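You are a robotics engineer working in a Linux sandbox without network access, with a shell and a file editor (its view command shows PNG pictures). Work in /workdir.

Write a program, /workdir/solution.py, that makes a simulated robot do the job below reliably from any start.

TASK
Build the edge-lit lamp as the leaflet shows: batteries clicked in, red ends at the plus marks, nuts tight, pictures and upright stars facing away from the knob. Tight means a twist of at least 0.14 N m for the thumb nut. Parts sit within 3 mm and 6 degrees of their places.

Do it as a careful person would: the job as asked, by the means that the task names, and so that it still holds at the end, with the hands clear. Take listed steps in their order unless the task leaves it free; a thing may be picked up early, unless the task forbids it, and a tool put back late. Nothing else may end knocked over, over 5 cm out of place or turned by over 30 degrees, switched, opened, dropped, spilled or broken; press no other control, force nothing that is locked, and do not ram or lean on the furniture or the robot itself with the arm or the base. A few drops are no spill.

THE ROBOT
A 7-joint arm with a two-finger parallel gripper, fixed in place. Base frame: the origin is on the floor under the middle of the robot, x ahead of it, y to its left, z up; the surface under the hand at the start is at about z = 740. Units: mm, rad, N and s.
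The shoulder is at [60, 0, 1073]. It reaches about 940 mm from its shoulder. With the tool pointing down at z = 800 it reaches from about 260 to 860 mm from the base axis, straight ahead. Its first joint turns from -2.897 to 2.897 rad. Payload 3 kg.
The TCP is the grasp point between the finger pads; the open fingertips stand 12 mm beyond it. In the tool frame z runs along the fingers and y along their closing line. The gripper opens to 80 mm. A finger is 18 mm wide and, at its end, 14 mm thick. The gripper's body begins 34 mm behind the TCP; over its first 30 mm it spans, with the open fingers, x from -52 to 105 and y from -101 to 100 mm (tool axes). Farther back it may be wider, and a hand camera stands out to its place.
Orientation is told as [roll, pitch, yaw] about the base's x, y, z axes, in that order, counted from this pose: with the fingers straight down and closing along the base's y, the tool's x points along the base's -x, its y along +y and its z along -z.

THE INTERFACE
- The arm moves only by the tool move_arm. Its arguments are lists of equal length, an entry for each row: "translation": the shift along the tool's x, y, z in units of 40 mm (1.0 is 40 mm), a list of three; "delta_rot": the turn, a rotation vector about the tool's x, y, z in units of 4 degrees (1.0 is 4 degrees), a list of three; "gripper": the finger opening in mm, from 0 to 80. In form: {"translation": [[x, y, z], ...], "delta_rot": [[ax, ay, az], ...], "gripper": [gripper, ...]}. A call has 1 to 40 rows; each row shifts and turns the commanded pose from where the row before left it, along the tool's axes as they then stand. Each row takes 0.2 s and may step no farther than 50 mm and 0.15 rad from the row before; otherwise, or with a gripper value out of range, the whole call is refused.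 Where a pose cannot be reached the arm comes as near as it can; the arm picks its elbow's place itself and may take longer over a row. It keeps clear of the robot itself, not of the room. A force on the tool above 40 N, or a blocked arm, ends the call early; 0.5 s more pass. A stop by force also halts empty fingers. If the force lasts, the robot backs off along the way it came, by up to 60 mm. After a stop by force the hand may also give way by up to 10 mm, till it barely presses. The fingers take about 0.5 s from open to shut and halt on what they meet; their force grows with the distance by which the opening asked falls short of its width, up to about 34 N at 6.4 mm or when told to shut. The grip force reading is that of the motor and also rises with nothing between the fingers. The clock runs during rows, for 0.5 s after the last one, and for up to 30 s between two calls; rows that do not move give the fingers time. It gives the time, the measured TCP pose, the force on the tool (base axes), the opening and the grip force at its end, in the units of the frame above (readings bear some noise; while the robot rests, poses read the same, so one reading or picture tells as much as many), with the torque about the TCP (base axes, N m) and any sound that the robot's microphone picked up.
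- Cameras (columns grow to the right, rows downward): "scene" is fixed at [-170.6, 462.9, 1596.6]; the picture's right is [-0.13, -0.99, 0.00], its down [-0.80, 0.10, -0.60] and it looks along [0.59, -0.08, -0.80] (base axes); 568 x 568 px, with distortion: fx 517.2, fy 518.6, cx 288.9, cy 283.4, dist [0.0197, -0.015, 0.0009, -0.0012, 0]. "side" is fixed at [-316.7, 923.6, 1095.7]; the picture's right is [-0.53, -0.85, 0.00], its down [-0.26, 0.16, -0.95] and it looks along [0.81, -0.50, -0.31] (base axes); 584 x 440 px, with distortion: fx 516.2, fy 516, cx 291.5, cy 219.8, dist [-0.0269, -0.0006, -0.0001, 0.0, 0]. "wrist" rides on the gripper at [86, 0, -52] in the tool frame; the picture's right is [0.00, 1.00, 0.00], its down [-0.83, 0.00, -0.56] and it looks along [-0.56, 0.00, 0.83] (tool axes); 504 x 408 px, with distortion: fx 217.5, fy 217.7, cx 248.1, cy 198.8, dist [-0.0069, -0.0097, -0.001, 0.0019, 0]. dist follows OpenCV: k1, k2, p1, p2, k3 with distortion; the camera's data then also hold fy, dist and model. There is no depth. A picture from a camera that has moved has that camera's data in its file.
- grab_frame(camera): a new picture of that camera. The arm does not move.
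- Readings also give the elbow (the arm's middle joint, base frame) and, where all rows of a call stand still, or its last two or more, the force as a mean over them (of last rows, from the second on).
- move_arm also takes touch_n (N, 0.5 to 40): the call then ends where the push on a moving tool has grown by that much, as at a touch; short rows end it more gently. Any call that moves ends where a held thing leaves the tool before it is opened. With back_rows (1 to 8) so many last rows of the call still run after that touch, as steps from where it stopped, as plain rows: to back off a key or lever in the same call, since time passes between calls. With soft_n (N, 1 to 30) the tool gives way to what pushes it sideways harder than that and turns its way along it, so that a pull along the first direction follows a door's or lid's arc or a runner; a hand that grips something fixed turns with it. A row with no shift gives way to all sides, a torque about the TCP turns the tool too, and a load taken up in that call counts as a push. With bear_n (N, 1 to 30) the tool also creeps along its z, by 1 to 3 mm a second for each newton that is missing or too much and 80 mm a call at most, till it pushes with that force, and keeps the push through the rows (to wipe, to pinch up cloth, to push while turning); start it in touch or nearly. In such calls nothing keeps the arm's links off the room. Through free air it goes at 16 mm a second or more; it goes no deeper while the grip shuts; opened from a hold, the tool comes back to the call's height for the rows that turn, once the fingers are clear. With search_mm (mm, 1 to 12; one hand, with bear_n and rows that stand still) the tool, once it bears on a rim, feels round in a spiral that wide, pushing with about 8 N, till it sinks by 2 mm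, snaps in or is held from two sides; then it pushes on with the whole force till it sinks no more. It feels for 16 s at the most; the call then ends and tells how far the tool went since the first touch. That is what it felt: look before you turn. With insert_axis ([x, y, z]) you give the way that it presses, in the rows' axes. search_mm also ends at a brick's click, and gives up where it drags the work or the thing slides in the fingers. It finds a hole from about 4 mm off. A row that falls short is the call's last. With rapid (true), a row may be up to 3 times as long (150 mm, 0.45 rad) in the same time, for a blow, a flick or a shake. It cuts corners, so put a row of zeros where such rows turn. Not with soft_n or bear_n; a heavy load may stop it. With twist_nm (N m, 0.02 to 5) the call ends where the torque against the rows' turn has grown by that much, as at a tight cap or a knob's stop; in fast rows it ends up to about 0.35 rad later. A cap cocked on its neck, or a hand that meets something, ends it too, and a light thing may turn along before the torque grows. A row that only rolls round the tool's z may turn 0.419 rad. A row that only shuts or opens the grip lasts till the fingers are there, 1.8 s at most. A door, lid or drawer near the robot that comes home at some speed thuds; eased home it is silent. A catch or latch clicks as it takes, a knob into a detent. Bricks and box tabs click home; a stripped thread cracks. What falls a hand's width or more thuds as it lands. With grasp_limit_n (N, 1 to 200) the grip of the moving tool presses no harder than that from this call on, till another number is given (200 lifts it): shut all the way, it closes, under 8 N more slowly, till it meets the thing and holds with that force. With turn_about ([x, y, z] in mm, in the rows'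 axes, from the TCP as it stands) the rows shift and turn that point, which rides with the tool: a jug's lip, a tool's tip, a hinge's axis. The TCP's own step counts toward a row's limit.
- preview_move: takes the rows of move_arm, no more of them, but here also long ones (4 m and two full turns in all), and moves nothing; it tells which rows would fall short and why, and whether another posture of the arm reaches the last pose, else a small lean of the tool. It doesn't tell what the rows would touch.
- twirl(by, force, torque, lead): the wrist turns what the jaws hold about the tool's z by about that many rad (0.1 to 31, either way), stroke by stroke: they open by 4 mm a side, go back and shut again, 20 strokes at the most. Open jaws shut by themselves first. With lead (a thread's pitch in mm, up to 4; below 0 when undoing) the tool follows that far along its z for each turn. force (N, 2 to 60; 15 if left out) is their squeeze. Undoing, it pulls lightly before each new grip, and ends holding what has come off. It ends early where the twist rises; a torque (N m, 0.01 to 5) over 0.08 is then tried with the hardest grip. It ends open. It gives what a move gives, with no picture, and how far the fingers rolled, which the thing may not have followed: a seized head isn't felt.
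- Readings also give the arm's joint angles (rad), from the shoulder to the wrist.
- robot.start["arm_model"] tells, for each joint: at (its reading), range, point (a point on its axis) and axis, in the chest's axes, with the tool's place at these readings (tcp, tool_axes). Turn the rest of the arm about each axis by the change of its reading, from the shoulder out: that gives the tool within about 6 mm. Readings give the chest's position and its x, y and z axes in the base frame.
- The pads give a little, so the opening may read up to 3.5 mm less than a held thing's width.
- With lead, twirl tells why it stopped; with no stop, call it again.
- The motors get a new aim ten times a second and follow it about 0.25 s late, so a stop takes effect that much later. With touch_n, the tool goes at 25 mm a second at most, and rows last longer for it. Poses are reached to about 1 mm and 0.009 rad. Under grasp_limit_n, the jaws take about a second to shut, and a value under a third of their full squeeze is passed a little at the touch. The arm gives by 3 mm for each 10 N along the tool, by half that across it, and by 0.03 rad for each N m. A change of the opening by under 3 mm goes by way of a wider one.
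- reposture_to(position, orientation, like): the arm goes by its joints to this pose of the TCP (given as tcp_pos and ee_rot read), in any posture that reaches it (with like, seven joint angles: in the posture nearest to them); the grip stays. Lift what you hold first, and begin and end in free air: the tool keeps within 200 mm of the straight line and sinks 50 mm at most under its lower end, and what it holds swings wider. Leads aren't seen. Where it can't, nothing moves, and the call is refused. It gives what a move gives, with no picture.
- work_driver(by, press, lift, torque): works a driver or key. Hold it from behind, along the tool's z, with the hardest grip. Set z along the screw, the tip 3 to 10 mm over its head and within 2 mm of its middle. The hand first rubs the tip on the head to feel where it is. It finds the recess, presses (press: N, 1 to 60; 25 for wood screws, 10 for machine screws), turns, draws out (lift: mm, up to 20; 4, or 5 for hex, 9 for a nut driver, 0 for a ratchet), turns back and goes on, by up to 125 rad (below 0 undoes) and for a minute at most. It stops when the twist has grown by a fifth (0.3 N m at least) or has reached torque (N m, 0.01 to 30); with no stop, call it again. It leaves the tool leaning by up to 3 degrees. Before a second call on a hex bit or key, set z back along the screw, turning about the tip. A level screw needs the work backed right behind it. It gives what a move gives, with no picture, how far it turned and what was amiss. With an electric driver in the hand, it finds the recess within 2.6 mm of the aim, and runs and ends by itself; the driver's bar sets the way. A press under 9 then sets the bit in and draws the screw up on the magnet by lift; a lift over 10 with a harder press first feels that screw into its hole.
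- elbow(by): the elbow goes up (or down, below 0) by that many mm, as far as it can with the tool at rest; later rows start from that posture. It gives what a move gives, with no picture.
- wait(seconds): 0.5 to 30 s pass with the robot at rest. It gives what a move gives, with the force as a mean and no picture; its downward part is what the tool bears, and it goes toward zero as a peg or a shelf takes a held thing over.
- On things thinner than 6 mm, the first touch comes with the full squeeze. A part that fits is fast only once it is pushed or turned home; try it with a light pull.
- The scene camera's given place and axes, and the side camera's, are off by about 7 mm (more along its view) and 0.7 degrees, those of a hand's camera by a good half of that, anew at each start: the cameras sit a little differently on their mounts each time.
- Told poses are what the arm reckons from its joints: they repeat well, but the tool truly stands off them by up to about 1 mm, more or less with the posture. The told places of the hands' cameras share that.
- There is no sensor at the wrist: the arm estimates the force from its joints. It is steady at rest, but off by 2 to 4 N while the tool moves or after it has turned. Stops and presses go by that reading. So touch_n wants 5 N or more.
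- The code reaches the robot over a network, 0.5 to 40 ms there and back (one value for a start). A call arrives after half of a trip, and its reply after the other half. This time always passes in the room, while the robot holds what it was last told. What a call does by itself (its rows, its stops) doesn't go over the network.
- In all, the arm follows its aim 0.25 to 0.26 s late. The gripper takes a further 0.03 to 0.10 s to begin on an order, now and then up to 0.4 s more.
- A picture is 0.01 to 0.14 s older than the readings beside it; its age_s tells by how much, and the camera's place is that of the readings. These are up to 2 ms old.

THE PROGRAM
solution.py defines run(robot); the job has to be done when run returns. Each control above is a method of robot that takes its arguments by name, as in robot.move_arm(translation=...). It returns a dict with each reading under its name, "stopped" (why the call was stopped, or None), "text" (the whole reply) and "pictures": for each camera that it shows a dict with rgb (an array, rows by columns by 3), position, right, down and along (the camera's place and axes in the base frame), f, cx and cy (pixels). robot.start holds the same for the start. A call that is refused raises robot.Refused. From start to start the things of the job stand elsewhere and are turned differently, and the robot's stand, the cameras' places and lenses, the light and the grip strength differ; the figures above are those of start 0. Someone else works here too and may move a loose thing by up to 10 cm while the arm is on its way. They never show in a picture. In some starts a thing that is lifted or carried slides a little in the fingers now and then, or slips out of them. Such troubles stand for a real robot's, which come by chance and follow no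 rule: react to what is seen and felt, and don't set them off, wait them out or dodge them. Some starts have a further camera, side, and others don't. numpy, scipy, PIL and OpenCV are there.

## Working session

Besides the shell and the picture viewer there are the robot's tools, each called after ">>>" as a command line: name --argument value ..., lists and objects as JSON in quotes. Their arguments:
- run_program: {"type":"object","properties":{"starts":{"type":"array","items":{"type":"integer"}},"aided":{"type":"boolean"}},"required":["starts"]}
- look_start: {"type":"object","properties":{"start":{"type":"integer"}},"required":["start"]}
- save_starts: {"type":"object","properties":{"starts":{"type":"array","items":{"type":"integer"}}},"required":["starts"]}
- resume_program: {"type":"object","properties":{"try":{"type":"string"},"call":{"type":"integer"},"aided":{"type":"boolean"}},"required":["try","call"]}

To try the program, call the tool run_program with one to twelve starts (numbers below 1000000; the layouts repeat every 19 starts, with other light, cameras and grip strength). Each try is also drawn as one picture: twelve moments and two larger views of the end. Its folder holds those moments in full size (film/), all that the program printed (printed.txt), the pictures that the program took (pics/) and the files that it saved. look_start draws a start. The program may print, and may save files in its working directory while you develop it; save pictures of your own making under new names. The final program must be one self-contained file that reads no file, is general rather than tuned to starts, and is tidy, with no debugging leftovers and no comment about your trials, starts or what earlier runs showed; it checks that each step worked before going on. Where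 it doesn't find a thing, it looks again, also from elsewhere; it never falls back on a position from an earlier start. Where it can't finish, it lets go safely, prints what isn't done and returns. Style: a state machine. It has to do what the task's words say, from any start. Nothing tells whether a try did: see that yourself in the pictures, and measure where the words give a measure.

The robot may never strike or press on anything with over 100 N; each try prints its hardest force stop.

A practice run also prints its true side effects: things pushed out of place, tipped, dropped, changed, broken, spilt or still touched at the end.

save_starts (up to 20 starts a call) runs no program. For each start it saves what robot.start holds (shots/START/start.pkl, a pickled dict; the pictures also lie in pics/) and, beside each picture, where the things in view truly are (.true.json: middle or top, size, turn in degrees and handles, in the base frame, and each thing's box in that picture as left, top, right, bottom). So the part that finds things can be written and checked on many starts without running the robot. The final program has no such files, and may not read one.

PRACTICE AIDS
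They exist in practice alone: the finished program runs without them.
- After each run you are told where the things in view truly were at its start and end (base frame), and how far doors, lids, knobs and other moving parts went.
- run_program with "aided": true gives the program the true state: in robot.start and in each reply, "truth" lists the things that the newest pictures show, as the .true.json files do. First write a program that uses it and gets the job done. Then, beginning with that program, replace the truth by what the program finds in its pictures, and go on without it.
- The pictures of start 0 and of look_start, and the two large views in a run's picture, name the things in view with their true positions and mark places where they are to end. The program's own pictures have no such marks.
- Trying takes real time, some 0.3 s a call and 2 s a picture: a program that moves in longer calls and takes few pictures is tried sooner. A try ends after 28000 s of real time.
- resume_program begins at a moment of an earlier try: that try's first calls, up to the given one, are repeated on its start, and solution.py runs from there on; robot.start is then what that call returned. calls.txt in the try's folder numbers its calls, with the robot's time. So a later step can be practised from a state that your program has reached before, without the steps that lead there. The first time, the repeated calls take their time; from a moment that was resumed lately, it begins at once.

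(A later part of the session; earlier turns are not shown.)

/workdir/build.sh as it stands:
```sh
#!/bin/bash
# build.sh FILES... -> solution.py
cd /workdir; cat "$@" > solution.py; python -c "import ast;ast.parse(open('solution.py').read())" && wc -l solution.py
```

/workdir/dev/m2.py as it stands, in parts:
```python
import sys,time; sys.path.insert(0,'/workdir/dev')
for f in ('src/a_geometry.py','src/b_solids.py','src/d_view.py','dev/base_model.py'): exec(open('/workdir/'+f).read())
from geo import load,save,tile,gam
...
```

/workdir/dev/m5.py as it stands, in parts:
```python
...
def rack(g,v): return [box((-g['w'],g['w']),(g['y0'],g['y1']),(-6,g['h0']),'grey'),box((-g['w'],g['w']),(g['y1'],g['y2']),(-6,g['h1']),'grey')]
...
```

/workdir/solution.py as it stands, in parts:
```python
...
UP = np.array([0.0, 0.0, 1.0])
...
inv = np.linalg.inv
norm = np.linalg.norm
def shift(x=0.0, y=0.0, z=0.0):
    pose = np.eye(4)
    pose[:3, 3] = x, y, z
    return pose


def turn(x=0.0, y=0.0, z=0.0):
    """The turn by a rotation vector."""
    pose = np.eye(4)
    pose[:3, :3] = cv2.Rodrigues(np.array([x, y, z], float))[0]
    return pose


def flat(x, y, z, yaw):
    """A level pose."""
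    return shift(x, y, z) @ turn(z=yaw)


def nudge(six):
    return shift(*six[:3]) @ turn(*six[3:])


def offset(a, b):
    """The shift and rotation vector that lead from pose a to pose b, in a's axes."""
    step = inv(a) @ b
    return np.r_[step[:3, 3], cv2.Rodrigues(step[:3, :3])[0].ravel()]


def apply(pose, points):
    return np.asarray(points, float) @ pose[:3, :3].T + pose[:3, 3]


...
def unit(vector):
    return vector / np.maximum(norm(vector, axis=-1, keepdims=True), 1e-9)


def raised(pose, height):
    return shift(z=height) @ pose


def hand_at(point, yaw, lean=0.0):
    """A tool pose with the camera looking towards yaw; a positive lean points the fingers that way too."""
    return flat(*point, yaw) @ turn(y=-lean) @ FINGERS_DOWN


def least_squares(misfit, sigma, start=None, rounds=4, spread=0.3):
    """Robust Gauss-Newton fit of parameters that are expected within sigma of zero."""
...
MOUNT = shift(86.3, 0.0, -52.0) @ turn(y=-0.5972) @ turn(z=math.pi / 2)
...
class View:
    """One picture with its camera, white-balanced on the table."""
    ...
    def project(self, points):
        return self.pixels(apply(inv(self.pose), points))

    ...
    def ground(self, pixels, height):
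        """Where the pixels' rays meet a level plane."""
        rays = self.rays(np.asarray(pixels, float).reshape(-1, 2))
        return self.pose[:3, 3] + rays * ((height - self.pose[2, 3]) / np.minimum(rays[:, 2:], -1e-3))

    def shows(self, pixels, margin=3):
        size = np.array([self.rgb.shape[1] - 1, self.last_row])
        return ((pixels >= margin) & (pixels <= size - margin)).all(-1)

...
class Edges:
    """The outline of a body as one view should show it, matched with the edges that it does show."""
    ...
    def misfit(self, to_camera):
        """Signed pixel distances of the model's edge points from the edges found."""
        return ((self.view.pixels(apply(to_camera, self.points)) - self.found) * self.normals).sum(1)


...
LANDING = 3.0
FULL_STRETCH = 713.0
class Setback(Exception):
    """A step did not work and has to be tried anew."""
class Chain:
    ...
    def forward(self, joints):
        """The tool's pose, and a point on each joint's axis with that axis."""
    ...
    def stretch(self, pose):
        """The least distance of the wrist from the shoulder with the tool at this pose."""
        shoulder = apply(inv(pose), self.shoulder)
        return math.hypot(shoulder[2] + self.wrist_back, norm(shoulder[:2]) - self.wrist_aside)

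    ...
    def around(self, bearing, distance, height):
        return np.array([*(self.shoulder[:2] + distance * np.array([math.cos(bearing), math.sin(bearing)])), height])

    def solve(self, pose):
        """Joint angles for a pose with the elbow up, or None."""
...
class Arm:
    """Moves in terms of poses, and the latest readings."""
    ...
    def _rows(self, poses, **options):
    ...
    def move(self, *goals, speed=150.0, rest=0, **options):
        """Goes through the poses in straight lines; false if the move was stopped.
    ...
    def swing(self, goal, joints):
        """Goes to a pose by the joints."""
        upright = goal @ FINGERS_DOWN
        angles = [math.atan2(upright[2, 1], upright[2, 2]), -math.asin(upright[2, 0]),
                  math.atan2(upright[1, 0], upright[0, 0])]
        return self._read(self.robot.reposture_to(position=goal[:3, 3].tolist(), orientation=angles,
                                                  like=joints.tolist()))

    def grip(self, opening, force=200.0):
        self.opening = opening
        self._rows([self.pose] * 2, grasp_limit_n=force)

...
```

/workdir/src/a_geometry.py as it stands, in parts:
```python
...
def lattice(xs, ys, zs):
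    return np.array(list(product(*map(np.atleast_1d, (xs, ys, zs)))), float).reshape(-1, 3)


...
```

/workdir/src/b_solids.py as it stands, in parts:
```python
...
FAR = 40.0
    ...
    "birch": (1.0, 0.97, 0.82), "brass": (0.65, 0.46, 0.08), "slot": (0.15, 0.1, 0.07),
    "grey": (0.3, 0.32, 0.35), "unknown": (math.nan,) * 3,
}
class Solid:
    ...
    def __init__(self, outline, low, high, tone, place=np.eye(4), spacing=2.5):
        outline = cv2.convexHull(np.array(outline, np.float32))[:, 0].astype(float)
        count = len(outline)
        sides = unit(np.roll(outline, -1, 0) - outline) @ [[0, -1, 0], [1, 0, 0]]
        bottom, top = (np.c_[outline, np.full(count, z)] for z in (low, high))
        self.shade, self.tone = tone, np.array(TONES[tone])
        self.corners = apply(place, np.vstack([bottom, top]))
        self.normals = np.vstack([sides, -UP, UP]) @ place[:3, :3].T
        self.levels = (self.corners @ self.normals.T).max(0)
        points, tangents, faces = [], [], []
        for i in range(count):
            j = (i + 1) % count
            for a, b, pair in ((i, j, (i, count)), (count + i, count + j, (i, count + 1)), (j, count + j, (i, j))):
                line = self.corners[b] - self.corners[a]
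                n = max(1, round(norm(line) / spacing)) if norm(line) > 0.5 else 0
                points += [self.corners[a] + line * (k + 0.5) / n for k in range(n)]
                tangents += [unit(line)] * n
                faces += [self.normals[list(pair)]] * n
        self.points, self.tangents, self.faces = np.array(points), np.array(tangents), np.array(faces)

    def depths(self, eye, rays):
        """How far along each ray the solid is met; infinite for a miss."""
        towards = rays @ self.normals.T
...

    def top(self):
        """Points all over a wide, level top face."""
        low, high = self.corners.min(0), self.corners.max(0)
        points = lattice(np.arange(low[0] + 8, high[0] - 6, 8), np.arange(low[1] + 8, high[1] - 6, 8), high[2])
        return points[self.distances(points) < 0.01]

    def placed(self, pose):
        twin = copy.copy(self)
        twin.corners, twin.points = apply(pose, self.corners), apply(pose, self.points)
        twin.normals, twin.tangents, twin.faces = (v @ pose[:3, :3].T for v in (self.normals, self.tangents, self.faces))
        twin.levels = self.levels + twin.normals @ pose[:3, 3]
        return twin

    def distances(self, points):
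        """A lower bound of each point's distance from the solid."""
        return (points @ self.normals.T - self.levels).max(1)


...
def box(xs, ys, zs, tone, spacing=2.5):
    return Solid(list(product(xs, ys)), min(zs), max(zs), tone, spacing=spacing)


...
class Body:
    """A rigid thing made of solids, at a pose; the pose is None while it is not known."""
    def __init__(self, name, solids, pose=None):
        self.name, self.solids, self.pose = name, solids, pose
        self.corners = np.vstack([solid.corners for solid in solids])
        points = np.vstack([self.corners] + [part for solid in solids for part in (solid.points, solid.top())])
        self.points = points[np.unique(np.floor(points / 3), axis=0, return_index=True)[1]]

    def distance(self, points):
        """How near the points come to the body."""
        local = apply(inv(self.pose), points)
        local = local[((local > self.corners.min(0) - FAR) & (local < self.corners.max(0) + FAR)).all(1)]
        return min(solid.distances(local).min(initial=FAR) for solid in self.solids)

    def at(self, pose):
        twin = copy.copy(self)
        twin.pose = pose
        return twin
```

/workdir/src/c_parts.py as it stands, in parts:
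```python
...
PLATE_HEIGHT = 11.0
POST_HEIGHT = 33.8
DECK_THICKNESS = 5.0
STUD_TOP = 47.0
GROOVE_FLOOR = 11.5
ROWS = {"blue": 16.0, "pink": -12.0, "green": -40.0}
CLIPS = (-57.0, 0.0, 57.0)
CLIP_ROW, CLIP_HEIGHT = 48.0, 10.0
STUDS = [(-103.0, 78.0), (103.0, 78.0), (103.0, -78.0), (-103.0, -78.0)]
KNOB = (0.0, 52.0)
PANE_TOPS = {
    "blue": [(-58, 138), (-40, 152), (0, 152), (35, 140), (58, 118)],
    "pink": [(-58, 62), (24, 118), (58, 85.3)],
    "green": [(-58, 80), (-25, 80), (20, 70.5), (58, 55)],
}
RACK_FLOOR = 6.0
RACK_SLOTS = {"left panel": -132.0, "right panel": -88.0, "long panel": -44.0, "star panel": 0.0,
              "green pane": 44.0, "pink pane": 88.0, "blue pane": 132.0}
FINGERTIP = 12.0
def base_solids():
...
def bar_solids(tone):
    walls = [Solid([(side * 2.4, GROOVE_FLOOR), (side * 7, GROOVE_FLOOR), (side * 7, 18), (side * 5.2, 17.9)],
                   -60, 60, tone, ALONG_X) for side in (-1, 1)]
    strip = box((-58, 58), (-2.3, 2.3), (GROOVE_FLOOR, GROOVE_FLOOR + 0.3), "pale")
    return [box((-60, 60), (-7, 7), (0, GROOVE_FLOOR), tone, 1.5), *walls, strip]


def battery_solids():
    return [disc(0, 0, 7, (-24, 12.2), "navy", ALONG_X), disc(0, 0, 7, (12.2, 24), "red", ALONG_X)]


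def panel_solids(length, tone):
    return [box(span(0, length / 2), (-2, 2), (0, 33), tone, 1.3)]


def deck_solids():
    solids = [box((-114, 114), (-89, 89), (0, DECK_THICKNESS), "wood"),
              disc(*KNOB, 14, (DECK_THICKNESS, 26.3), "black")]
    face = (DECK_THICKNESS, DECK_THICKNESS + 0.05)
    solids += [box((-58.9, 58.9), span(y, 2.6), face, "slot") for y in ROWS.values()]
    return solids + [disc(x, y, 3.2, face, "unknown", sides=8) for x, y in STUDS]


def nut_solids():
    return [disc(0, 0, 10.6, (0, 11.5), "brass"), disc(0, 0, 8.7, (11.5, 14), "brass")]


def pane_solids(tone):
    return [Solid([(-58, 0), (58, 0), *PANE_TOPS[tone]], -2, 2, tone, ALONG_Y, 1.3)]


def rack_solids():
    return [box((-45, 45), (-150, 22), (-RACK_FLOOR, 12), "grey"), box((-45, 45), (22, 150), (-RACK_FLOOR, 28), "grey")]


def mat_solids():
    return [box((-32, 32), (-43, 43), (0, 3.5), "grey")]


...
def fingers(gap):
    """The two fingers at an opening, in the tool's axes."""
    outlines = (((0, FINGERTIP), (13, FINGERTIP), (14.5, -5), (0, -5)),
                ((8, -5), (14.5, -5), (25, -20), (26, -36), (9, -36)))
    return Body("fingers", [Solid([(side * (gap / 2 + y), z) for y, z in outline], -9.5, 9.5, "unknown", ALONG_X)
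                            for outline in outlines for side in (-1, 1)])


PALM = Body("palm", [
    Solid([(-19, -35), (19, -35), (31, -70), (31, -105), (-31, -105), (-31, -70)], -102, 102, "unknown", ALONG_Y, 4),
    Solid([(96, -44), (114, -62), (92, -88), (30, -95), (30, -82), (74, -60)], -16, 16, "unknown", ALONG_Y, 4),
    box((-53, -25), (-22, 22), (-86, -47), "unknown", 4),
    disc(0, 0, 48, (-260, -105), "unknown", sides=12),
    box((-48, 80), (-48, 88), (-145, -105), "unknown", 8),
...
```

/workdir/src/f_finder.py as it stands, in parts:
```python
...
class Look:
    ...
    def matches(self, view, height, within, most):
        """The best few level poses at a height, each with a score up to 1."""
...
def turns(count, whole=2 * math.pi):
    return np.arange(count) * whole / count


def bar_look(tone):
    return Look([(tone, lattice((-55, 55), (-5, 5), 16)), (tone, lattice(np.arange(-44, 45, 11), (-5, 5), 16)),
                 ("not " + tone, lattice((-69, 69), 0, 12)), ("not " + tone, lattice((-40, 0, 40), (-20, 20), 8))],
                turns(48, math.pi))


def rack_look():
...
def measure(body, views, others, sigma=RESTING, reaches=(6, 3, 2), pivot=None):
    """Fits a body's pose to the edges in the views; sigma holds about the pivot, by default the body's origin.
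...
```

```bash
cd /workdir && python - <<'E'
p='src/b_solids.py'; s=open(p).read()
i=s.index('    def top(self):'); j=s.index('    def placed(self, pose):'); s=s[:i]+s[j:]
s=s.replace('''        self.points, self.tangents, self.faces = np.array(points), np.array(tangents), np.array(faces)
''','''        self.points, self.tangents, self.faces = np.array(points), np.array(tangents), np.array(faces)
        cap = apply(place, lattice(*(np.arange(a + 8, b - 6, 8) for a, b in zip(outline.min(0), outline.max(0))), high))
        self.cap = cap[self.distances(cap) < 0.01]
''')
s=s.replace("twin.corners, twin.points = apply(pose, self.corners), apply(pose, self.points)","twin.corners, twin.points, twin.cap = (apply(pose, p) for p in (self.corners, self.points, self.cap))")
s=s.replace("solid.top()","solid.cap")
s=s.replace('''"grey": (0.3, 0.32, 0.35), "unknown"''','''"grey": (0.3, 0.32, 0.35), "steel": (0.7, 0.7, 0.72), "unknown"''')
open(p,'w').write(s)
p='src/c_parts.py'; s=open(p).read()
s=s.replace("(0, 3.5), \"grey\")]","(0, 5), \"grey\")]")
s=s.replace('''def mat_solids():''','''def racked_solids(name):
    if name.endswith("pane"):
        return pane_solids(name.split()[0])
    return panel_solids(*PANELS[name])


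def mat_solids():''')
s=s.replace('''RACK_FLOOR = 6.0''','''PANELS = {"left panel": (141, "print"), "right panel": (141, "print"),
          "long panel": (191, "print"), "star panel": (191, "birch")}
BATTEN_HEIGHT = 20.0
RACK_FLOOR = 6.0''')
open(p,'w').write(s)
E
cat > src/g_kinds.py <<'E'


# ---------------------------------------------------------------------------- grips and steps

HALF_TURN = turn(z=math.pi)
SIDES = (0.0, math.pi)


class Grip:
    """The tool's pose on a part as it picks, and as it then holds; only a direct grip can fit the part."""

    def __init__(self, cost, width, pick, hold=None, direct=True):
        self.cost, self.width, self.pick, self.direct = cost, width, pick, direct
        self.hold = pick if hold is None else hold


def reaching_down(x, y, tips, yaw, lean):
    """A tool pose whose lowest fingertip corner is at a height."""
    return hand_at((x, y, tips + FINGERTIP * math.cos(lean) + 9.5 * abs(math.sin(lean))), yaw, lean)


def bar_grips():
    return [Grip(abs(x) / 60 + 2 * abs(lean), 14, reaching_down(x, 0, 8 - 4 * abs(lean), yaw, lean))
            for x, yaw, lean in product((0, -15, 15, -30, 30, -45, 45), SIDES, (0, 0.2, -0.2, -0.4, -0.6))]


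def battery_grips():
    grips = []
    for x, yaw, lean, roll in product((0, -8, 8), SIDES, (0, 0.2, -0.2, -0.4, -0.6), (0, 0.15, -0.15, 0.3, -0.3)):
        hold = reaching_down(x, 0, -5 + 7 * abs(roll), yaw, lean)
        grips.append(Grip(abs(x) / 10 + 2 * abs(lean) + 3 * abs(roll), 14, turn(x=roll) @ hold, hold))
    return grips + [Grip(1 + abs(lean), 48, reaching_down(0, 0, -5, yaw + math.pi / 2, lean), direct=False)
                    for yaw, lean in product(SIDES, (0, -0.2, -0.4, -0.55, -0.68))]


def panel_grips(length):
    grips = []
    for x, yaw, lean in product(np.linspace(-1, 1, 9) * (length / 2 - 20), SIDES, (0, 0.15, 0.3, 0.45, -0.2, -0.4)):
        pose = reaching_down(x, 0, 21 - 6 * abs(lean), yaw, lean)
        end = apply(inv(pose), lattice(math.copysign(length / 2, pose[0, 0]), 0, (0, 33)))
        seen = apply(inv(MOUNT), end)
        hidden = (np.abs(seen[:, 1]) > 0.8 * seen[:, 2]).any()
        grips.append(Grip(abs(x) / 80 + abs(lean) + 2 * hidden, 4, pose))
    return grips


def pane_grips(tone):
    corners = np.array(PANE_TOPS[tone], float)
    spots = np.vstack([corners, (corners[1:] + corners[:-1]) / 2])
    spots += 7 * unit((0, corners[:, 1].mean() - 40) - spots)
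    return [Grip(abs(x) / 60 + abs(lean), 4, hand_at((x, 0, z), yaw, lean))
            for (x, z), yaw, lean in product(spots, SIDES, (0, 0.3, 0.55, 0.75, -0.3, -0.55, -0.75, -0.95, -1.15))]


def deck_grips():
    return [Grip(2 * abs(lean) + 1 - math.cos(yaw + math.pi / 2), 28, reaching_down(*KNOB, DECK_THICKNESS + 2, yaw, lean))
            for yaw, lean in product(turns(24), (0, -0.2, -0.35, -0.5, -0.65))]


def nut_grips():
    return [Grip(3 * abs(lean), 21, reaching_down(0, 0, 3, yaw, lean), direct=lean == 0)
            for yaw, lean in product(turns(12), (0, -0.25, -0.45, -0.65))]


class Kind(Body):
    """A kind of part. It lies with its origin at rest above the table, and goes in by depth."""

    def __init__(self, name, solids, grips, depth, flips, look=None, rest=0.0, count=1):
        super().__init__(name, solids)
        self.grips, self.depth, self.flips = sorted(grips, key=lambda grip: grip.cost), depth, flips
        self.look, self.rest, self.count = look, rest, count


def make_kinds():
    one_way, either_way = [np.eye(4)], [np.eye(4), HALF_TURN]
    kinds = [
        Kind("battery", battery_solids(), battery_grips(), 12, one_way, BATTERY_LOOK, 7.0, len(CLIPS)),
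        Kind("deck", deck_solids(), deck_grips(), STUD_TOP - POST_HEIGHT, one_way, DECK_LOOK, BATTEN_HEIGHT),
        Kind("nut", nut_solids(), nut_grips(), STUD_TOP - DECK_TOP, [turn(z=a) for a in turns(8)], NUT_LOOK,
             count=len(STUDS)),
    ]
    for tone in ROWS:
        kinds.append(Kind(f"{tone} bar", bar_solids(tone), bar_grips(), 5.8, either_way, bar_look(tone)))
        kinds.append(Kind(f"{tone} pane", pane_solids(tone), pane_grips(tone), DECK_TOP - GROOVE_FLOOR, one_way))
    for name, (length, tone) in PANELS.items():
        kinds.append(Kind(name, panel_solids(length, tone), panel_grips(length), POST_HEIGHT,
                          one_way if name == "star panel" else either_way))
    return {kind.name: kind for kind in kinds}


# The leaflet's steps: a kind of part and its pose in the lamp. The middle bar goes first to leave the fingers room.
STEPS = (
    [(f"{tone} bar", shift(y=ROWS[tone])) for tone in ("pink", "blue", "green")]
    + [("battery", shift(x, CLIP_ROW, CLIP_HEIGHT)) for x in CLIPS]
    + [("long panel", shift(y=77)), ("left panel", flat(-102, 0, 0, math.pi / 2)),
       ("right panel", flat(102, 0, 0, math.pi / 2)), ("star panel", shift(y=-77)), ("deck", shift(z=POST_HEIGHT))]
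    + [("nut", shift(x, y, DECK_TOP)) for x, y in STUDS]
    + [(f"{tone} pane", shift(0, ROWS[tone], GROOVE_FLOOR)) for tone in ("blue", "pink", "green")]
)
E
sed -i 's/^STUD_TOP = 47.0/DECK_TOP = POST_HEIGHT + DECK_THICKNESS\nSTUD_TOP = 47.0/' src/c_parts.py
cat > src/h_bench.py <<'E'


# ---------------------------------------------------------------------------- the bench

# The leaflet leans back from beyond this distance from the shoulder.
BACK_LIMIT, BACK_SLOPE = 865.0, 0.5
FARTHEST_PART = 930.0


class Bench:
    """What is known about the things on the table."""

    def __init__(self, chain):
        self.chain, self.kinds = chain, make_kinds()
        self.table = 740.0
        self.base, self.rack = Body("base", base_solids()), Body("rack", rack_solids())
        self.mat = Body("mat", mat_solids())
        self.battens = Body("battens", [box((-82, 82), (-89, 89), (-BATTEN_HEIGHT, 0), "unknown")])
        self.loose, self.fitted = [], {}
        self.overview = []

    def bodies(self, *without):
        everything = [self.base, self.rack, self.mat, self.battens, *self.loose, *self.fitted.values()]
        return [body for body in everything if body.pose is not None and not any(body is other for other in without)]

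    def cloud(self, *without):
        return np.vstack([np.zeros((0, 3))] + [apply(body.pose, body.points) for body in self.bodies(*without)])

    def named(self, name):
        return [part for part in self.loose if part.name == name]

    def racked(self):
        return [part for part in self.loose if part.name in RACK_SLOTS]

    def missing(self, name):
        fitted = sum(part.name == name for part in self.fitted.values())
        return self.kinds[name].count - fitted - len(self.named(name))

    def move_lamp(self, pose):
        for part in self.fitted.values():
            part.pose = pose @ inv(self.base.pose) @ part.pose
        self.base.pose = pose

    def move_rack(self, pose):
        self.rack.pose = pose
        for part in self.racked():
            part.pose = pose @ shift(y=RACK_SLOTS[part.name])

    def search(self, body, look, height, views, most=1, near=None, least=0.6):
        """Poses at which the views show a body, the surest first."""
        def within(points):
            return (self.chain.distance(points) < FARTHEST_PART if near is None
                    else norm(points[:, :2] - near[:2], axis=1) < 130 + np.abs(body.corners).max())

        found, poses = [], []
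        others = [other for other in self.bodies(body) if other.name != body.name]
        for view in views:
            for score, pose in look.matches(view, height, within, most + 1):
                pose, share, doubt = measure(body.at(pose), [view], others)
                if share > least:
                    found.append((score * share - 0.1 * norm(doubt[:2]), pose))
        for _, pose in sorted(found, key=lambda match: -match[0]):
            if all(norm((pose - other)[:2, 3]) > 13 for other in poses):
                poses.append(pose)
        return poses[:most]

    def find_parts(self, views):
        """Renews the list of loose parts as far as the views show the table."""
        for kind in self.kinds.values():
            wanted = self.missing(kind.name) + len(self.named(kind.name))
            if kind.look is None or wanted <= 0:
                continue
            fitted = [part.pose for part in self.fitted.values() if part.name == kind.name]
            poses = [pose for pose in self.search(kind, kind.look, self.table + kind.rest, views, kind.count)
                     if all(norm((pose - other)[:2, 3]) > 35 for other in fitted)]
            unseen = [part.pose for part in self.named(kind.name)
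                      if not any(view.shows(view.project(apply(part.pose, part.corners))).all() for view in views)
                      and all(norm((part.pose - pose)[:2, 3]) > 13 for pose in poses)]
            self.loose = [part for part in self.loose if part.name != kind.name]
            self.loose += [kind.at(pose) for pose in (poses + unseen)[:wanted]]
            if kind.name == "deck" and poses and self.battens.pose is None:
                self.battens.pose = poses[0]

    def overreach(self, points):
        """How far the points stand out into where the leaflet may be."""
        return (self.chain.distance(points) - BACK_SLOPE * (points[:, 2] - self.table)).max() - BACK_LIMIT

    def hand_points(self, tool, gap, held=None):
        points = [apply(tool, fingers(round(gap)).corners), apply(tool, PALM.corners)]
        return np.vstack(points + ([apply(tool @ held.pose, held.corners)] if held else []))

    def room(self, tool, gap, cloud):
        """The clearance of the fingers, and that of the rest of the hand."""
        return [min(body.at(tool).distance(cloud), apply(tool, body.corners)[:, 2].min() - self.table + 1)
                for body in (fingers(round(gap)), PALM)]

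    def arm_room(self, joints, cloud):
        tool, points, _ = self.chain.forward(joints)
        hub = apply(tool, (0, 0, -self.chain.wrist_back))
        centres = [points[5], (points[5] + hub) / 2, *(points[5] + (points[3] - points[5]) * k for k in (0.2, 0.4))]
        tall = cloud[cloud[:, 2] > min(centre[2] for centre in centres) - 65 - FAR]
        return min(norm(tall - centre, axis=1).min(initial=65 + FAR) for centre in centres) - 65
E
cat > src/i_worker.py <<'E'


# ---------------------------------------------------------------------------- moving and looking

TRAVEL_HEIGHTS = (62, 80, 105, 135, 175, 215)
GENTLY = {"speed": 9.0, "touch_n": 7.0}


class Worker:
    """The arm at the bench: it travels clear of what is known, and looks."""

    def __init__(self, robot):
        self.arm = Arm(robot)
        self.chain = self.arm.chain
        self.bench = Bench(self.chain)
        self.mount = MOUNT
        self.held = None

    def picture(self):
        return View(self.arm.picture("wrist"), self.arm.pose[:3, 3], self.arm.gap, self.mount)

    def go(self, *goals, **options):
        if not self.arm.move(*goals, **options):
            raise Setback(f"a move was stopped: {self.arm.stopped}")

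    def feel(self, goal, speed=9.0, touch_n=7.0):
        """Goes to a pose until it touches something; true if it got there."""
        return self.arm.move(goal, speed=speed, touch_n=touch_n)

    def _aloft(self, pose, height):
        """The way from a pose up to a height, and in from the leaflet."""
        bench, gap = self.bench, self.arm.opening
        high = raised(pose, max(0.0, bench.table + height - bench.hand_points(pose, gap, self.held)[:, 2].min()))
        back = max(0.0, bench.overreach(bench.hand_points(high, gap, self.held)))
        bearing = self.chain.bearing(high[:3, 3])
        return [high, shift(-back * math.cos(bearing), -back * math.sin(bearing)) @ high]

    def _way_room(self, start, end, cloud):
        room = FAR
        for joints in np.linspace(start, end, 3 + int(np.abs(end - start).max() / 0.07)):
            tool = self.chain.forward(joints)[0]
            points = self.bench.hand_points(tool, self.arm.opening, self.held)
            room = min(room, *self.bench.room(tool, self.arm.opening, cloud), self.bench.arm_room(joints, cloud),
                       25 - self.bench.overreach(points), points[:, 2].min() - self.bench.table - 35,
                       self.held.at(tool @ self.held.pose).distance(cloud) if self.held else FAR)
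        return room

    def travel(self, goal):
        """Goes up as far as needed, across by the joints, and down to a pose."""
        cloud, ways = self.bench.cloud(), []
        for height in TRAVEL_HEIGHTS:
            out, back = self._aloft(self.arm.pose, height), self._aloft(raised(goal, 2 * LANDING), height)
            start, end = self.chain.solve(out[1]), self.chain.solve(back[1])
            if end is not None:
                room = self._way_room(self.arm.joints if start is None else start, end, cloud)
                ways.append((min(room, 14), -height, out, back, end))
                if room >= 14:
                    break
        if not ways:
            raise Setback("a place is out of reach")
        _, _, out, back, end = max(ways, key=lambda way: way[:2])
        out = [pose for pose, before in zip(out, [self.arm.pose, *out]) if norm((pose - before)[:3, 3]) > LANDING]
        if out:
            self.go(*out)
        if not self.arm.swing(back[1], end):
            raise Setback(f"a move was stopped: {self.arm.stopped}")
        self.go(back[0], raised(goal, 2 * LANDING), goal, rest=1, speed=120)

    def view_of(self, point, side=0.0, distance=260.0):
        """A picture of a point from well above it, from the robot's side or another."""
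        for yaw, lean in product(self.chain.bearing(point) + side + np.array([0, 0.5, -0.5]), (-0.3, -0.1, 0.1, 0.3)):
            tool = hand_at((0, 0, 0), yaw, lean)
            tool[:3, 3] = point - apply(tool @ MOUNT, (0, -0.2 * distance, distance))
            tool = raised(tool, max(0.0, self.bench.table + 175 - tool[2, 3]))
            if self.chain.stretch(tool) < FULL_STRETCH - 10 and self.chain.solve(tool) is not None:
                self.travel(tool)
                return self.picture()
        return None

    def sweep(self, bearings, distance=600.0):
        """Pictures of the table from high above."""
        views = []
        for bearing in sorted(bearings, reverse=self.chain.bearing(self.arm.pose[:3, 3]) > np.mean(bearings)):
            self.travel(hand_at(self.chain.around(bearing, distance, self.bench.table + 320), bearing, -0.22))
            views.append(self.picture())
        return views

    def _fit_mount(self, views, height_doubt):
        base, change = self.bench.base, np.zeros(12)
        sigma = np.array([3, 3, 3, 0.008, 0.008, 0.008, 10, 10, height_doubt, 0.002, 0.002, 0.1])
        for reach in (12, 8, 5, 3, 2, 2):
            for view in views:
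                view.pose = view.tool @ MOUNT @ nudge(change[:6])
            edges = [Edges(view, base.at(base.pose @ nudge(change[6:])), [], reach, 500) for view in views]

            def misfits(twelve):
                mount, pose = MOUNT @ nudge(twelve[:6]), base.pose @ nudge(twelve[6:])
                return [found.misfit(inv(found.view.tool @ mount) @ pose) for found in edges]

            change, _ = least_squares(lambda twelve: np.concatenate(misfits(twelve)), sigma, change)
        if any((np.abs(misfit) < 1).sum() <= 0.7 * found.expected for misfit, found in zip(misfits(change), edges)):
            raise Setback("the base did not show alike from all sides")
        self.mount, base.pose = MOUNT @ nudge(change[:6]), base.pose @ nudge(change[6:])

    def calibrate(self):
        """Finds the camera's true place on the tool by turning over the base, and the table's height by touch."""
        bench, arm, views = self.bench, self.arm, []
        middle = bench.base.pose[:3, 3]
        bearing = self.chain.bearing(middle)
        above = self.chain.around(bearing, min(730.0, self.chain.distance(middle)), bench.table + 125)
        for yaw in (-0.5, 0.0, 0.5, 1.0):
            self.travel(hand_at(above, bearing + yaw * math.pi))
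            views.append(self.picture())
        self._fit_mount(views, 15.0)
        spot = min(apply(bench.base.pose, lattice((-15, 15), (-50, 10), FINGERTIP)), key=self.chain.distance)
        arm.opening = 0.0
        self.go(hand_at(spot + 30 * UP, bearing + math.pi), hand_at(spot + 9 * UP, bearing + math.pi), rest=2, speed=100)
        if self.feel(raised(arm.pose, -18)):
            raise Setback("the base plate was not felt")
        bench.base.pose[2, 3] = arm.pose[2, 3] - FINGERTIP - 0.2
        bench.table = bench.base.pose[2, 3] - PLATE_HEIGHT
        self.go(raised(arm.pose, 10))
        self._fit_mount(views, 0.1)
E
cat > dev/hooks.py <<'E'


# ---- development hooks (not part of the final program)
import pickle, time, sys
np.set_printoptions(precision=2, suppress=True, linewidth=200)
class Logged:
    """counts calls, logs them"""
    def __init__(s, robot): s.r = robot; s.n = 0; s.start = robot.start; s.Refused = robot.Refused; s.log = open('log.txt', 'w'); s.t = 0; s.truth = None
    def __getattr__(s, k):
        f = getattr(s.r, k)
        def g(**kw):
            o = f(**kw); s.n += 1; s.t = o.get('t', s.t)
            if o.get('truth'): s.truth = o['truth']
            if k != 'grab_frame':
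                extra = [l for l in o['text'].split('\n') if not l.startswith(('t:', 'tcp', 'ee_', 'contact', 'wrist_t', 'finger_g', 'grasp_f', 'joint a', 'elbow', 'chest'))]
                opts = {a: b for a, b in kw.items() if a not in ('translation', 'delta_rot', 'gripper', 'position', 'orientation', 'like')}
                s.log.write(f"  {s.n} t{s.t} {k[:4]} {len(kw.get('gripper', []))} {opts} {o['tcp_pos']} {o['ee_rot']} F{o['contact_force']} T{o['wrist_torque']} g{o['finger_gap']}/{o['grasp_force']} {' | '.join(extra)[:260]}\n"); s.log.flush()
            return o
        return g
LOG = None
def note(*a):
    LOG.log.write(' '.join(str(x) for x in a) + '\n'); LOG.log.flush()
_pic = Worker.picture
def _picture(self):
    p = dict(self.arm.picture('wrist')); p['tcp'] = self.arm.pose[:3, 3].copy(); p['gap'] = self.arm.gap; p['mount'] = self.mount
    p['bodies'] = [(b.name, b.pose) for b in self.bench.bodies()]; p['held'] = self.held and (self.held.name, self.held.pose); p['table'] = self.bench.table
    p['truth'] = LOG.truth
    pickle.dump(p, open(f'v{LOG.n:04d}.pkl', 'wb')); note(f'  {LOG.n} picture')
    return View(p, p['tcp'], p['gap'], self.mount)
Worker.picture = _picture
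E
cat > dev/t2.py <<'E'
def run(robot):
    global LOG
    LOG = Logged(robot); w = Worker(LOG); arm, ch, B = w.arm, w.chain, w.bench
    scene = View(robot.start['pictures']['scene'])
    b = ch.bearing(scene.ground(scene.centre, 740)[0])
    V = w.sweep(b + np.array([-.33, .1, .53]))
    B.base.pose = B.search(B.base, BASE_LOOK, 751, V)[0]
    for n in RACK_SLOTS: B.loose.append(B.kinds[n].at(None))
    full = Body('rack', rack_solids() + [s.placed(shift(y=y)) for n, y in RACK_SLOTS.items() for s in B.kinds[n].solids])
    B.move_rack(B.search(full, rack_look(), 746, V)[0])
    w.calibrate(); note('mount', offset(MOUNT, w.mount) * [1, 1, 1, 1e3, 1e3, 1e3], B.table)
    for v in V: v.pose = v.tool @ w.mount
    B.find_parts(V); print(len(B.loose))
    arm.opening = 40
    # press and drag: rack
    P = B.rack.pose
    g = P @ reaching_down(0, -110, 12 + 8, math.pi / 2, 0)
    g = B.base.pose @ reaching_down(0, -12, 8, math.pi / 2, 0)
    if ch.solve(g) is None: g = g @ HALF_TURN
    if ch.stretch(g) < 705:
        w.travel(g); w.feel(raised(g, -12)); arm._rows([raised(arm.pose, -5)] * 3)
        d = -unit(np.r_[g[:2, 3] - [60, 0], 0])
        for k in range(3): arm.move(shift(*(8 * d)) @ arm.pose, speed=20)
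        w.go(raised(arm.pose, 90), rest=1); w.picture()
E
./build.sh src/[a-i]_*.py dev/hooks.py dev/t2.py; python -c "
exec(open('solution.py').read()); t=time.time(); k=make_kinds(); print(time.time()-t,[(n,len(v.grips),len(v.points)) for n,v in k.items()])"
```

```text
1104 solution.py
0.07075166702270508 [('battery', 160, 340), ('deck', 120, 1577), ('nut', 48, 118), ('blue bar', 70, 446), ('blue pane', 162, 572), ('pink bar', 70, 446), ('pink pane', 90, 441), ('green bar', 70, 446), ('green pane', 126, 363), ('left panel', 108, 232), ('right panel', 108, 232), ('long panel', 108, 296), ('star panel', 108, 296)]
```

>>> run_program --starts '[4,12,13,14,15,16,17,18]'

```text
start 4: the program ran to its end; ended at 48 s after 34 calls; force stops 0; side effects: none; picture: runs/007_start4/film.png
truly, at the start (base frame, mm): lamp base middle [409.0, 551.0, 769.0], turned 137.0 degrees; green light bar middle [86.0, 622.0, 749.0], turned -35.0 degrees; pink light bar middle [120.0, 673.0, 749.0], turned -45.0 degrees; blue light bar middle [74.0, 562.0, 749.0], turned -45.0 degrees; short panel middle [526.0, 222.0, 763.0], turned -42.0 degrees; short panel middle [555.0, 255.0, 763.0], turned -42.0 degrees; long panel middle [585.0, 287.0, 763.0], turned -42.0 degrees; star panel middle [614.0, 320.0, 763.0], turned -42.0 degrees; green pane middle [644.0, 352.0, 786.0], turned -42.0 degrees; pink pane middle [674.0, 385.0, 805.0], turned -42.0 degrees; blue pane middle [703.0, 418.0, 822.0], turned -42.0 degrees; slotted deck middle [232.0, 752.0, 773.0], turned -34.0 degrees; battery middle [540.0, 456.0, 747.0], turned -167.0 degrees; battery middle [428.0, 217.0, 747.0], turned 140.0 degrees; battery middle [356.0, 236.0, 747.0], turned 173.0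 degrees; thumb nut middle [212.0, 556.0, 747.0], turned -163.0 degrees
truly, at the end (base frame, mm): lamp base middle [408.0, 551.0, 769.0], turned 137.0 degrees; green light bar middle [86.0, 622.0, 749.0], turned -35.0 degrees; pink light bar middle [120.0, 673.0, 749.0], turned -45.0 degrees; blue light bar middle [74.0, 562.0, 749.0], turned -45.0 degrees; short panel middle [526.0, 222.0, 763.0], turned -42.0 degrees; short panel middle [555.0, 255.0, 763.0], turned -42.0 degrees; long panel middle [585.0, 287.0, 763.0], turned -42.0 degrees; star panel middle [614.0, 320.0, 763.0], turned -42.0 degrees; green pane middle [644.0, 352.0, 786.0], turned -42.0 degrees; pink pane middle [674.0, 385.0, 805.0], turned -42.0 degrees; blue pane middle [703.0, 418.0, 822.0], turned -42.0 degrees; slotted deck middle [232.0, 752.0, 773.0], turned -34.0 degrees; battery middle [540.0, 456.0, 747.0], turned -167.0 degrees; battery middle [428.0, 217.0, 747.0], turned 140.0 degrees; battery middle [356.0, 236.0, 747.0], turned 173.0 degrees; thumb nut middle [212.0, 556.0, 747.0], turned -163.0 degrees
17

start 12: the program crashed; ended at 29 s after 21 calls; force stops 0; side effects: none; picture: runs/007_start12/film.png
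truly, at the start (base frame, mm): lamp base middle [541.0, 509.0, 769.0], turned 29.0 degrees; green light bar middle [341.0, 472.0, 749.0], turned 126.0 degrees; pink light bar middle [164.0, 735.0, 749.0], turned 53.0 degrees; blue light bar middle [242.0, 578.0, 749.0], turned -140.0 degrees; short panel middle [608.0, 229.0, 763.0], turned -59.0 degrees; short panel middle [645.0, 252.0, 763.0], turned -59.0 degrees; long panel middle [683.0, 275.0, 763.0], turned -59.0 degrees; star panel middle [720.0, 298.0, 763.0], turned -59.0 degrees; green pane middle [758.0, 321.0, 786.0], turned -59.0 degrees; pink pane middle [796.0, 344.0, 805.0], turned -59.0 degrees; blue pane middle [833.0, 367.0, 822.0], turned -59.0 degrees; slotted deck middle [375.0, 699.0, 773.0], turned -46.0 degrees; battery middle [606.0, 111.0, 747.0], turned 101.0 degrees; battery middle [273.0, 409.0, 747.0], turned -128.0 degrees; battery middle [354.0, 308.0, 747.0], turned 152.0 degrees; thumb nut middle [233.0, 447.0, 747.0], turned -56.0 degrees
truly, at the end (base frame, mm): lamp base middle [541.0, 509.0, 769.0], turned 29.0 degrees; green light bar middle [341.0, 472.0, 749.0], turned 126.0 degrees; pink light bar middle [164.0, 735.0, 749.0], turned 53.0 degrees; blue light bar middle [242.0, 578.0, 749.0], turned -140.0 degrees; short panel middle [608.0, 229.0, 763.0], turned -59.0 degrees; short panel middle [645.0, 252.0, 763.0], turned -59.0 degrees; long panel middle [683.0, 275.0, 763.0], turned -59.0 degrees; star panel middle [720.0, 298.0, 763.0], turned -59.0 degrees; green pane middle [758.0, 321.0, 786.0], turned -59.0 degrees; pink pane middle [796.0, 344.0, 805.0], turned -59.0 degrees; blue pane middle [833.0, 367.0, 822.0], turned -59.0 degrees; slotted deck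 middle [375.0, 699.0, 773.0], turned -46.0 degrees; battery middle [606.0, 111.0, 747.0], turned 101.0 degrees; battery middle [273.0, 409.0, 747.0], turned -128.0 degrees; battery middle [354.0, 308.0, 747.0], turned 152.0 degrees; thumb nut middle [233.0, 447.0, 747.0], turned -56.0 degrees
Traceback (most recent call last):
  File "solution.py", line 1091, in run
    w.calibrate(); note('mount', offset(MOUNT, w.mount) * [1, 1, 1, 1e3, 1e3, 1e3], B.table)
    ~~~~~~~~~~~^^
  File "solution.py", line 1041, in calibrate
    self._fit_mount(views, 15.0)
    ~~~~~~~~~~~~~~~^^^^^^^^^^^^^
  File "solution.py", line 1029, in _fit_mount
    raise Setback("the base did not show alike from all sides")
<run_path>.Setback: the base did not show alike from all sides

start 13: the program ran to its end; ended at 50 s after 34 calls; force stops 0; side effects: none; picture: runs/007_start13/film.png
truly, at the start (base frame, mm): lamp base middle [559.0, 559.0, 769.0], turned 124.0 degrees; green light bar middle [208.0, 640.0, 749.0], turned -38.0 degrees; pink light bar middle [290.0, 652.0, 749.0], turned -40.0 degrees; blue light bar middle [214.0, 545.0, 749.0], turned -27.0 degrees; short panel middle [649.0, 284.0, 763.0], turned -45.0 degrees; short panel middle [679.0, 316.0, 763.0], turned -45.0 degrees; long panel middle [710.0, 347.0, 763.0], turned -45.0 degrees; star panel middle [741.0, 378.0, 763.0], turned -45.0 degrees; green pane middle [772.0, 410.0, 786.0], turned -45.0 degrees; pink pane middle [803.0, 441.0, 805.0], turned -45.0 degrees; blue pane middle [834.0, 472.0, 822.0], turned -45.0 degrees; slotted deck middle [352.0, 759.0, 773.0], turned -47.0 degrees; battery middle [371.0, 385.0, 747.0], turned 138.0 degrees; battery middle [341.0, 549.0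, 747.0], turned 53.0 degrees; battery middle [549.0, 266.0, 747.0], turned 13.0 degrees; thumb nut middle [327.0, 477.0, 747.0], turned -14.0 degrees
truly, at the end (base frame, mm): lamp base middle [559.0, 559.0, 769.0], turned 124.0 degrees; green light bar middle [208.0, 640.0, 749.0], turned -38.0 degrees; pink light bar middle [290.0, 652.0, 749.0], turned -40.0 degrees; blue light bar middle [214.0, 545.0, 749.0], turned -27.0 degrees; short panel middle [649.0, 284.0, 763.0], turned -45.0 degrees; short panel middle [679.0, 316.0, 763.0], turned -45.0 degrees; long panel middle [710.0, 347.0, 763.0], turned -45.0 degrees; star panel middle [741.0, 378.0, 763.0], turned -45.0 degrees; green pane middle [772.0, 410.0, 786.0], turned -45.0 degrees; pink pane middle [803.0, 441.0, 805.0], turned -45.0 degrees; blue pane middle [834.0, 472.0, 822.0], turned -45.0 degrees; slotted deck middle [352.0, 759.0, 773.0], turned -47.0 degrees; battery middle [371.0, 385.0, 747.0], turned 138.0 degrees; battery middle [341.0, 549.0, 747.0], turned 53.0 degrees; battery middle [549.0, 266.0, 747.0], turned 13.0 degrees; thumb nut middle [327.0, 477.0, 747.0], turned -14.0 degrees
18

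start 14: the program ran to its end; ended at 51 s after 34 calls; force stops 0; side effects: none; picture: runs/007_start14/film.png
truly, at the start (base frame, mm): lamp base middle [556.0, 556.0, 769.0], turned -42.0 degrees; green light bar middle [228.0, 667.0, 749.0], turned -32.0 degrees; pink light bar middle [275.0, 715.0, 749.0], turned 135.0 degrees; blue light bar middle [133.0, 776.0, 749.0], turned -165.0 degrees; short panel middle [623.0, 283.0, 763.0], turned -39.0 degrees; short panel middle [651.0, 318.0, 763.0], turned -39.0 degrees; long panel middle [678.0, 352.0, 763.0], turned -39.0 degrees; star panel middle [706.0, 386.0, 763.0], turned -39.0 degrees; green pane middle [733.0, 421.0, 786.0], turned -39.0 degrees; pink pane middle [761.0, 455.0, 805.0], turned -39.0 degrees; blue pane middle [788.0, 489.0, 822.0], turned -39.0 degrees; slotted deck middle [371.0, 795.0, 773.0], turned -45.0 degrees; battery middle [695.0, 590.0, 747.0], turned -22.0 degrees; battery middle [528.0, 344.0, 747.0], turned 65.0 degrees; battery middle [547.0, 265.0, 747.0], turned -84.0 degrees; thumb nut middle [328.0, 569.0, 747.0], turned -132.0 degrees
truly, at the end (base frame, mm): lamp base middle [554.0, 555.0, 769.0], turned -42.0 degrees; green light bar middle [228.0, 667.0, 749.0], turned -32.0 degrees; pink light bar middle [275.0, 715.0, 749.0], turned 135.0 degrees; blue light bar middle [133.0, 776.0, 749.0], turned -165.0 degrees; short panel middle [623.0, 283.0, 763.0], turned -39.0 degrees; short panel middle [651.0, 318.0, 763.0], turned -39.0 degrees; long panel middle [678.0, 352.0, 763.0], turned -39.0 degrees; star panel middle [706.0, 386.0, 763.0], turned -39.0 degrees; green pane middle [733.0, 421.0, 786.0], turned -39.0 degrees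; pink pane middle [761.0, 455.0, 805.0], turned -39.0 degrees; blue pane middle [788.0, 489.0, 822.0], turned -39.0 degrees; slotted deck middle [371.0, 795.0, 773.0], turned -45.0 degrees; battery middle [695.0, 590.0, 747.0], turned -22.0 degrees; battery middle [528.0, 344.0, 747.0], turned 65.0 degrees; battery middle [547.0, 265.0, 747.0], turned -84.0 degrees; thumb nut middle [328.0, 569.0, 747.0], turned -132.0 degrees
18

start 15: the program ran to its end; ended at 50 s after 34 calls; force stops 0; side effects: none; picture: runs/007_start15/film.png
truly, at the start (base frame, mm): lamp base middle [557.0, 616.0, 769.0], turned -36.0 degrees; green light bar middle [179.0, 672.0, 749.0], turned 154.0 degrees; pink light bar middle [247.0, 545.0, 749.0], turned -124.0 degrees; blue light bar middle [159.0, 600.0, 749.0], turned -29.0 degrees; short panel middle [535.0, 306.0, 763.0], turned -57.0 degrees; short panel middle [572.0, 329.0, 763.0], turned -57.0 degrees; long panel middle [609.0, 353.0, 763.0], turned -57.0 degrees; star panel middle [646.0, 377.0, 763.0], turned -57.0 degrees; green pane middle [683.0, 400.0, 786.0], turned -57.0 degrees; pink pane middle [720.0, 424.0, 805.0], turned -57.0 degrees; blue pane middle [757.0, 448.0, 822.0], turned -57.0 degrees; slotted deck middle [303.0, 833.0, 773.0], turned -57.0 degrees; battery middle [420.0, 532.0, 747.0], turned -77.0 degrees; battery middle [333.0, 413.0, 747.0], turned -14.0 degrees; battery middle [437.0, 294.0, 747.0], turned -91.0 degrees; thumb nut middle [315.0, 601.0, 747.0], turned -130.0 degrees
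truly, at the end (base frame, mm): lamp base middle [557.0, 616.0, 769.0], turned -36.0 degrees; green light bar middle [179.0, 672.0, 749.0], turned 154.0 degrees; pink light bar middle [247.0, 545.0, 749.0], turned -124.0 degrees; blue light bar middle [159.0, 600.0, 749.0], turned -29.0 degrees; short panel middle [535.0, 306.0, 763.0], turned -57.0 degrees; short panel middle [572.0, 329.0, 763.0], turned -57.0 degrees; long panel middle [609.0, 353.0, 763.0], turned -57.0 degrees; star panel middle [646.0, 377.0, 763.0], turned -57.0 degrees; green pane middle [683.0, 400.0, 786.0], turned -57.0 degrees; pink pane middle [720.0, 424.0, 805.0], turned -57.0 degrees; blue pane middle [757.0, 448.0, 822.0], turned -57.0 degrees; slotted deck middle [303.0, 833.0, 773.0], turned -57.0 degrees; battery middle [420.0, 532.0, 747.0], turned -77.0 degrees; battery middle [333.0, 413.0, 747.0], turned -14.0 degrees; battery middle [437.0, 294.0, 747.0], turned -91.0 degrees; thumb nut middle [315.0, 601.0, 747.0], turned -130.0 degrees
17

start 16: the program ran to its end; ended at 50 s after 34 calls; force stops 0; side effects: none; picture: runs/007_start16/film.png
truly, at the start (base frame, mm): lamp base middle [474.0, 580.0, 769.0], turned -45.0 degrees; green light bar middle [129.0, 756.0, 749.0], turned 23.0 degrees; pink light bar middle [141.0, 626.0, 749.0], turned -46.0 degrees; blue light bar middle [295.0, 649.0, 749.0], turned -133.0 degrees; short panel middle [592.0, 265.0, 763.0], turned -30.0 degrees; short panel middle [614.0, 303.0, 763.0], turned -30.0 degrees; long panel middle [636.0, 341.0, 763.0], turned -30.0 degrees; star panel middle [658.0, 379.0, 763.0], turned -30.0 degrees; green pane middle [680.0, 417.0, 786.0], turned -30.0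 degrees; pink pane middle [702.0, 455.0, 805.0], turned -30.0 degrees; blue pane middle [724.0, 493.0, 822.0], turned -30.0 degrees; slotted deck middle [315.0, 822.0, 773.0], turned -38.0 degrees; battery middle [477.0, 365.0, 747.0], turned 67.0 degrees; battery middle [308.0, 564.0, 747.0], turned -44.0 degrees; battery middle [571.0, 695.0, 747.0], turned 35.0 degrees; thumb nut middle [225.0, 693.0, 747.0], turned -53.0 degrees
truly, at the end (base frame, mm): lamp base middle [474.0, 580.0, 769.0], turned -45.0 degrees; green light bar middle [129.0, 756.0, 749.0], turned 23.0 degrees; pink light bar middle [141.0, 626.0, 749.0], turned -46.0 degrees; blue light bar middle [295.0, 649.0, 749.0], turned -133.0 degrees; short panel middle [592.0, 265.0, 763.0], turned -30.0 degrees; short panel middle [614.0, 303.0, 763.0], turned -30.0 degrees; long panel middle [636.0, 341.0, 763.0], turned -30.0 degrees; star panel middle [658.0, 379.0, 763.0], turned -30.0 degrees; green pane middle [680.0, 417.0, 786.0], turned -30.0 degrees; pink pane middle [702.0, 455.0, 805.0], turned -30.0 degrees; blue pane middle [724.0, 493.0, 822.0], turned -30.0 degrees; slotted deck middle [315.0, 822.0, 773.0], turned -38.0 degrees; battery middle [477.0, 365.0, 747.0], turned 67.0 degrees; battery middle [308.0, 564.0, 747.0], turned -44.0 degrees; battery middle [571.0, 695.0, 747.0], turned 35.0 degrees; thumb nut middle [225.0, 693.0, 747.0], turned -53.0 degrees
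18

start 17: the program ran to its end; ended at 57 s after 34 calls; force stops 0; side effects: none; picture: runs/007_start17/film.png
truly, at the start (base frame, mm): lamp base middle [628.0, 491.0, 769.0], turned -147.0 degrees; green light bar middle [252.0, 562.0, 749.0], turned -59.0 degrees; pink light bar middle [309.0, 581.0, 749.0], turned -38.0 degrees; blue light bar middle [327.0, 478.0, 749.0], turned -136.0 degrees; short panel middle [703.0, 192.0, 763.0], turned -32.0 degrees; short panel middle [727.0, 229.0, 763.0], turned -32.0 degrees; long panel middle [750.0, 266.0, 763.0], turned -32.0 degrees; star panel middle [774.0, 303.0, 763.0], turned -32.0 degrees; green pane middle [798.0, 340.0, 786.0], turned -32.0 degrees; pink pane middle [821.0, 377.0, 805.0], turned -32.0 degrees; blue pane middle [845.0, 414.0, 822.0], turned -32.0 degrees; slotted deck middle [387.0, 688.0, 773.0], turned -41.0 degrees; battery middle [428.0, 442.0, 747.0], turned 89.0 degrees; battery middle [548.0, 351.0, 752.0], turned -49.0 degrees; battery middle [579.0, 214.0, 747.0], turned 112.0 degrees; thumb nut middle [372.0, 458.0, 747.0], turned 47.0 degrees
truly, at the end (base frame, mm): lamp base middle [615.0, 480.0, 769.0], turned -147.0 degrees; green light bar middle [252.0, 562.0, 749.0], turned -59.0 degrees; pink light bar middle [309.0, 581.0, 749.0], turned -38.0 degrees; blue light bar middle [327.0, 478.0, 749.0], turned -136.0 degrees; short panel middle [703.0, 192.0, 763.0], turned -32.0 degrees; short panel middle [727.0, 229.0, 763.0], turned -32.0 degrees; long panel middle [750.0, 266.0, 763.0], turned -32.0 degrees; star panel middle [774.0, 303.0, 763.0], turned -32.0 degrees; green pane middle [798.0, 340.0, 786.0], turned -32.0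 degrees; pink pane middle [821.0, 377.0, 805.0], turned -32.0 degrees; blue pane middle [845.0, 414.0, 822.0], turned -32.0 degrees; slotted deck middle [387.0, 688.0, 773.0], turned -41.0 degrees; battery middle [428.0, 442.0, 747.0], turned 89.0 degrees; battery middle [548.0, 351.0, 752.0], turned -49.0 degrees; battery middle [579.0, 214.0, 747.0], turned 112.0 degrees; thumb nut middle [372.0, 458.0, 747.0], turned 47.0 degrees
18

start 18: the program ran to its end; ended at 52 s after 34 calls; force stops 0; side effects: none; picture: runs/007_start18/film.png
truly, at the start (base frame, mm): lamp base middle [575.0, 587.0, 769.0], turned -58.0 degrees; green light bar middle [209.0, 690.0, 749.0], turned -152.0 degrees; pink light bar middle [274.0, 621.0, 749.0], turned -178.0 degrees; blue light bar middle [453.0, 710.0, 749.0], turned 45.0 degrees; short panel middle [576.0, 252.0, 763.0], turned -46.0 degrees; short panel middle [608.0, 283.0, 763.0], turned -46.0 degrees; long panel middle [639.0, 313.0, 763.0], turned -46.0 degrees; star panel middle [671.0, 344.0, 763.0], turned -46.0 degrees; green pane middle [703.0, 375.0, 786.0], turned -46.0 degrees; pink pane middle [734.0, 406.0, 805.0], turned -46.0 degrees; blue pane middle [766.0, 436.0, 822.0], turned -46.0 degrees; slotted deck middle [340.0, 801.0, 773.0], turned -45.0 degrees; battery middle [429.0, 389.0, 747.0], turned -42.0 degrees; battery middle [415.0, 487.0, 747.0], turned 135.0 degrees; battery middle [253.0, 536.0, 747.0], turned 141.0 degrees; thumb nut middle [314.0, 542.0, 747.0], turned -37.0 degrees
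truly, at the end (base frame, mm): lamp base middle [575.0, 587.0, 769.0], turned -58.0 degrees; green light bar middle [209.0, 690.0, 749.0], turned -152.0 degrees; pink light bar middle [274.0, 621.0, 749.0], turned -178.0 degrees; blue light bar middle [453.0, 710.0, 749.0], turned 45.0 degrees; short panel middle [576.0, 252.0, 763.0], turned -46.0 degrees; short panel middle [608.0, 283.0, 763.0], turned -46.0 degrees; long panel middle [639.0, 313.0, 763.0], turned -46.0 degrees; star panel middle [671.0, 344.0, 763.0], turned -46.0 degrees; green pane middle [703.0, 375.0, 786.0], turned -46.0 degrees; pink pane middle [734.0, 406.0, 805.0], turned -46.0 degrees; blue pane middle [766.0, 436.0, 822.0], turned -46.0 degrees; slotted deck middle [340.0, 801.0, 773.0], turned -45.0 degrees; battery middle [429.0, 389.0, 747.0], turned -42.0 degrees; battery middle [415.0, 487.0, 747.0], turned 135.0 degrees; battery middle [253.0, 536.0, 747.0], turned 141.0 degrees; thumb nut middle [314.0, 542.0, 747.0], turned -37.0 degrees
18
```

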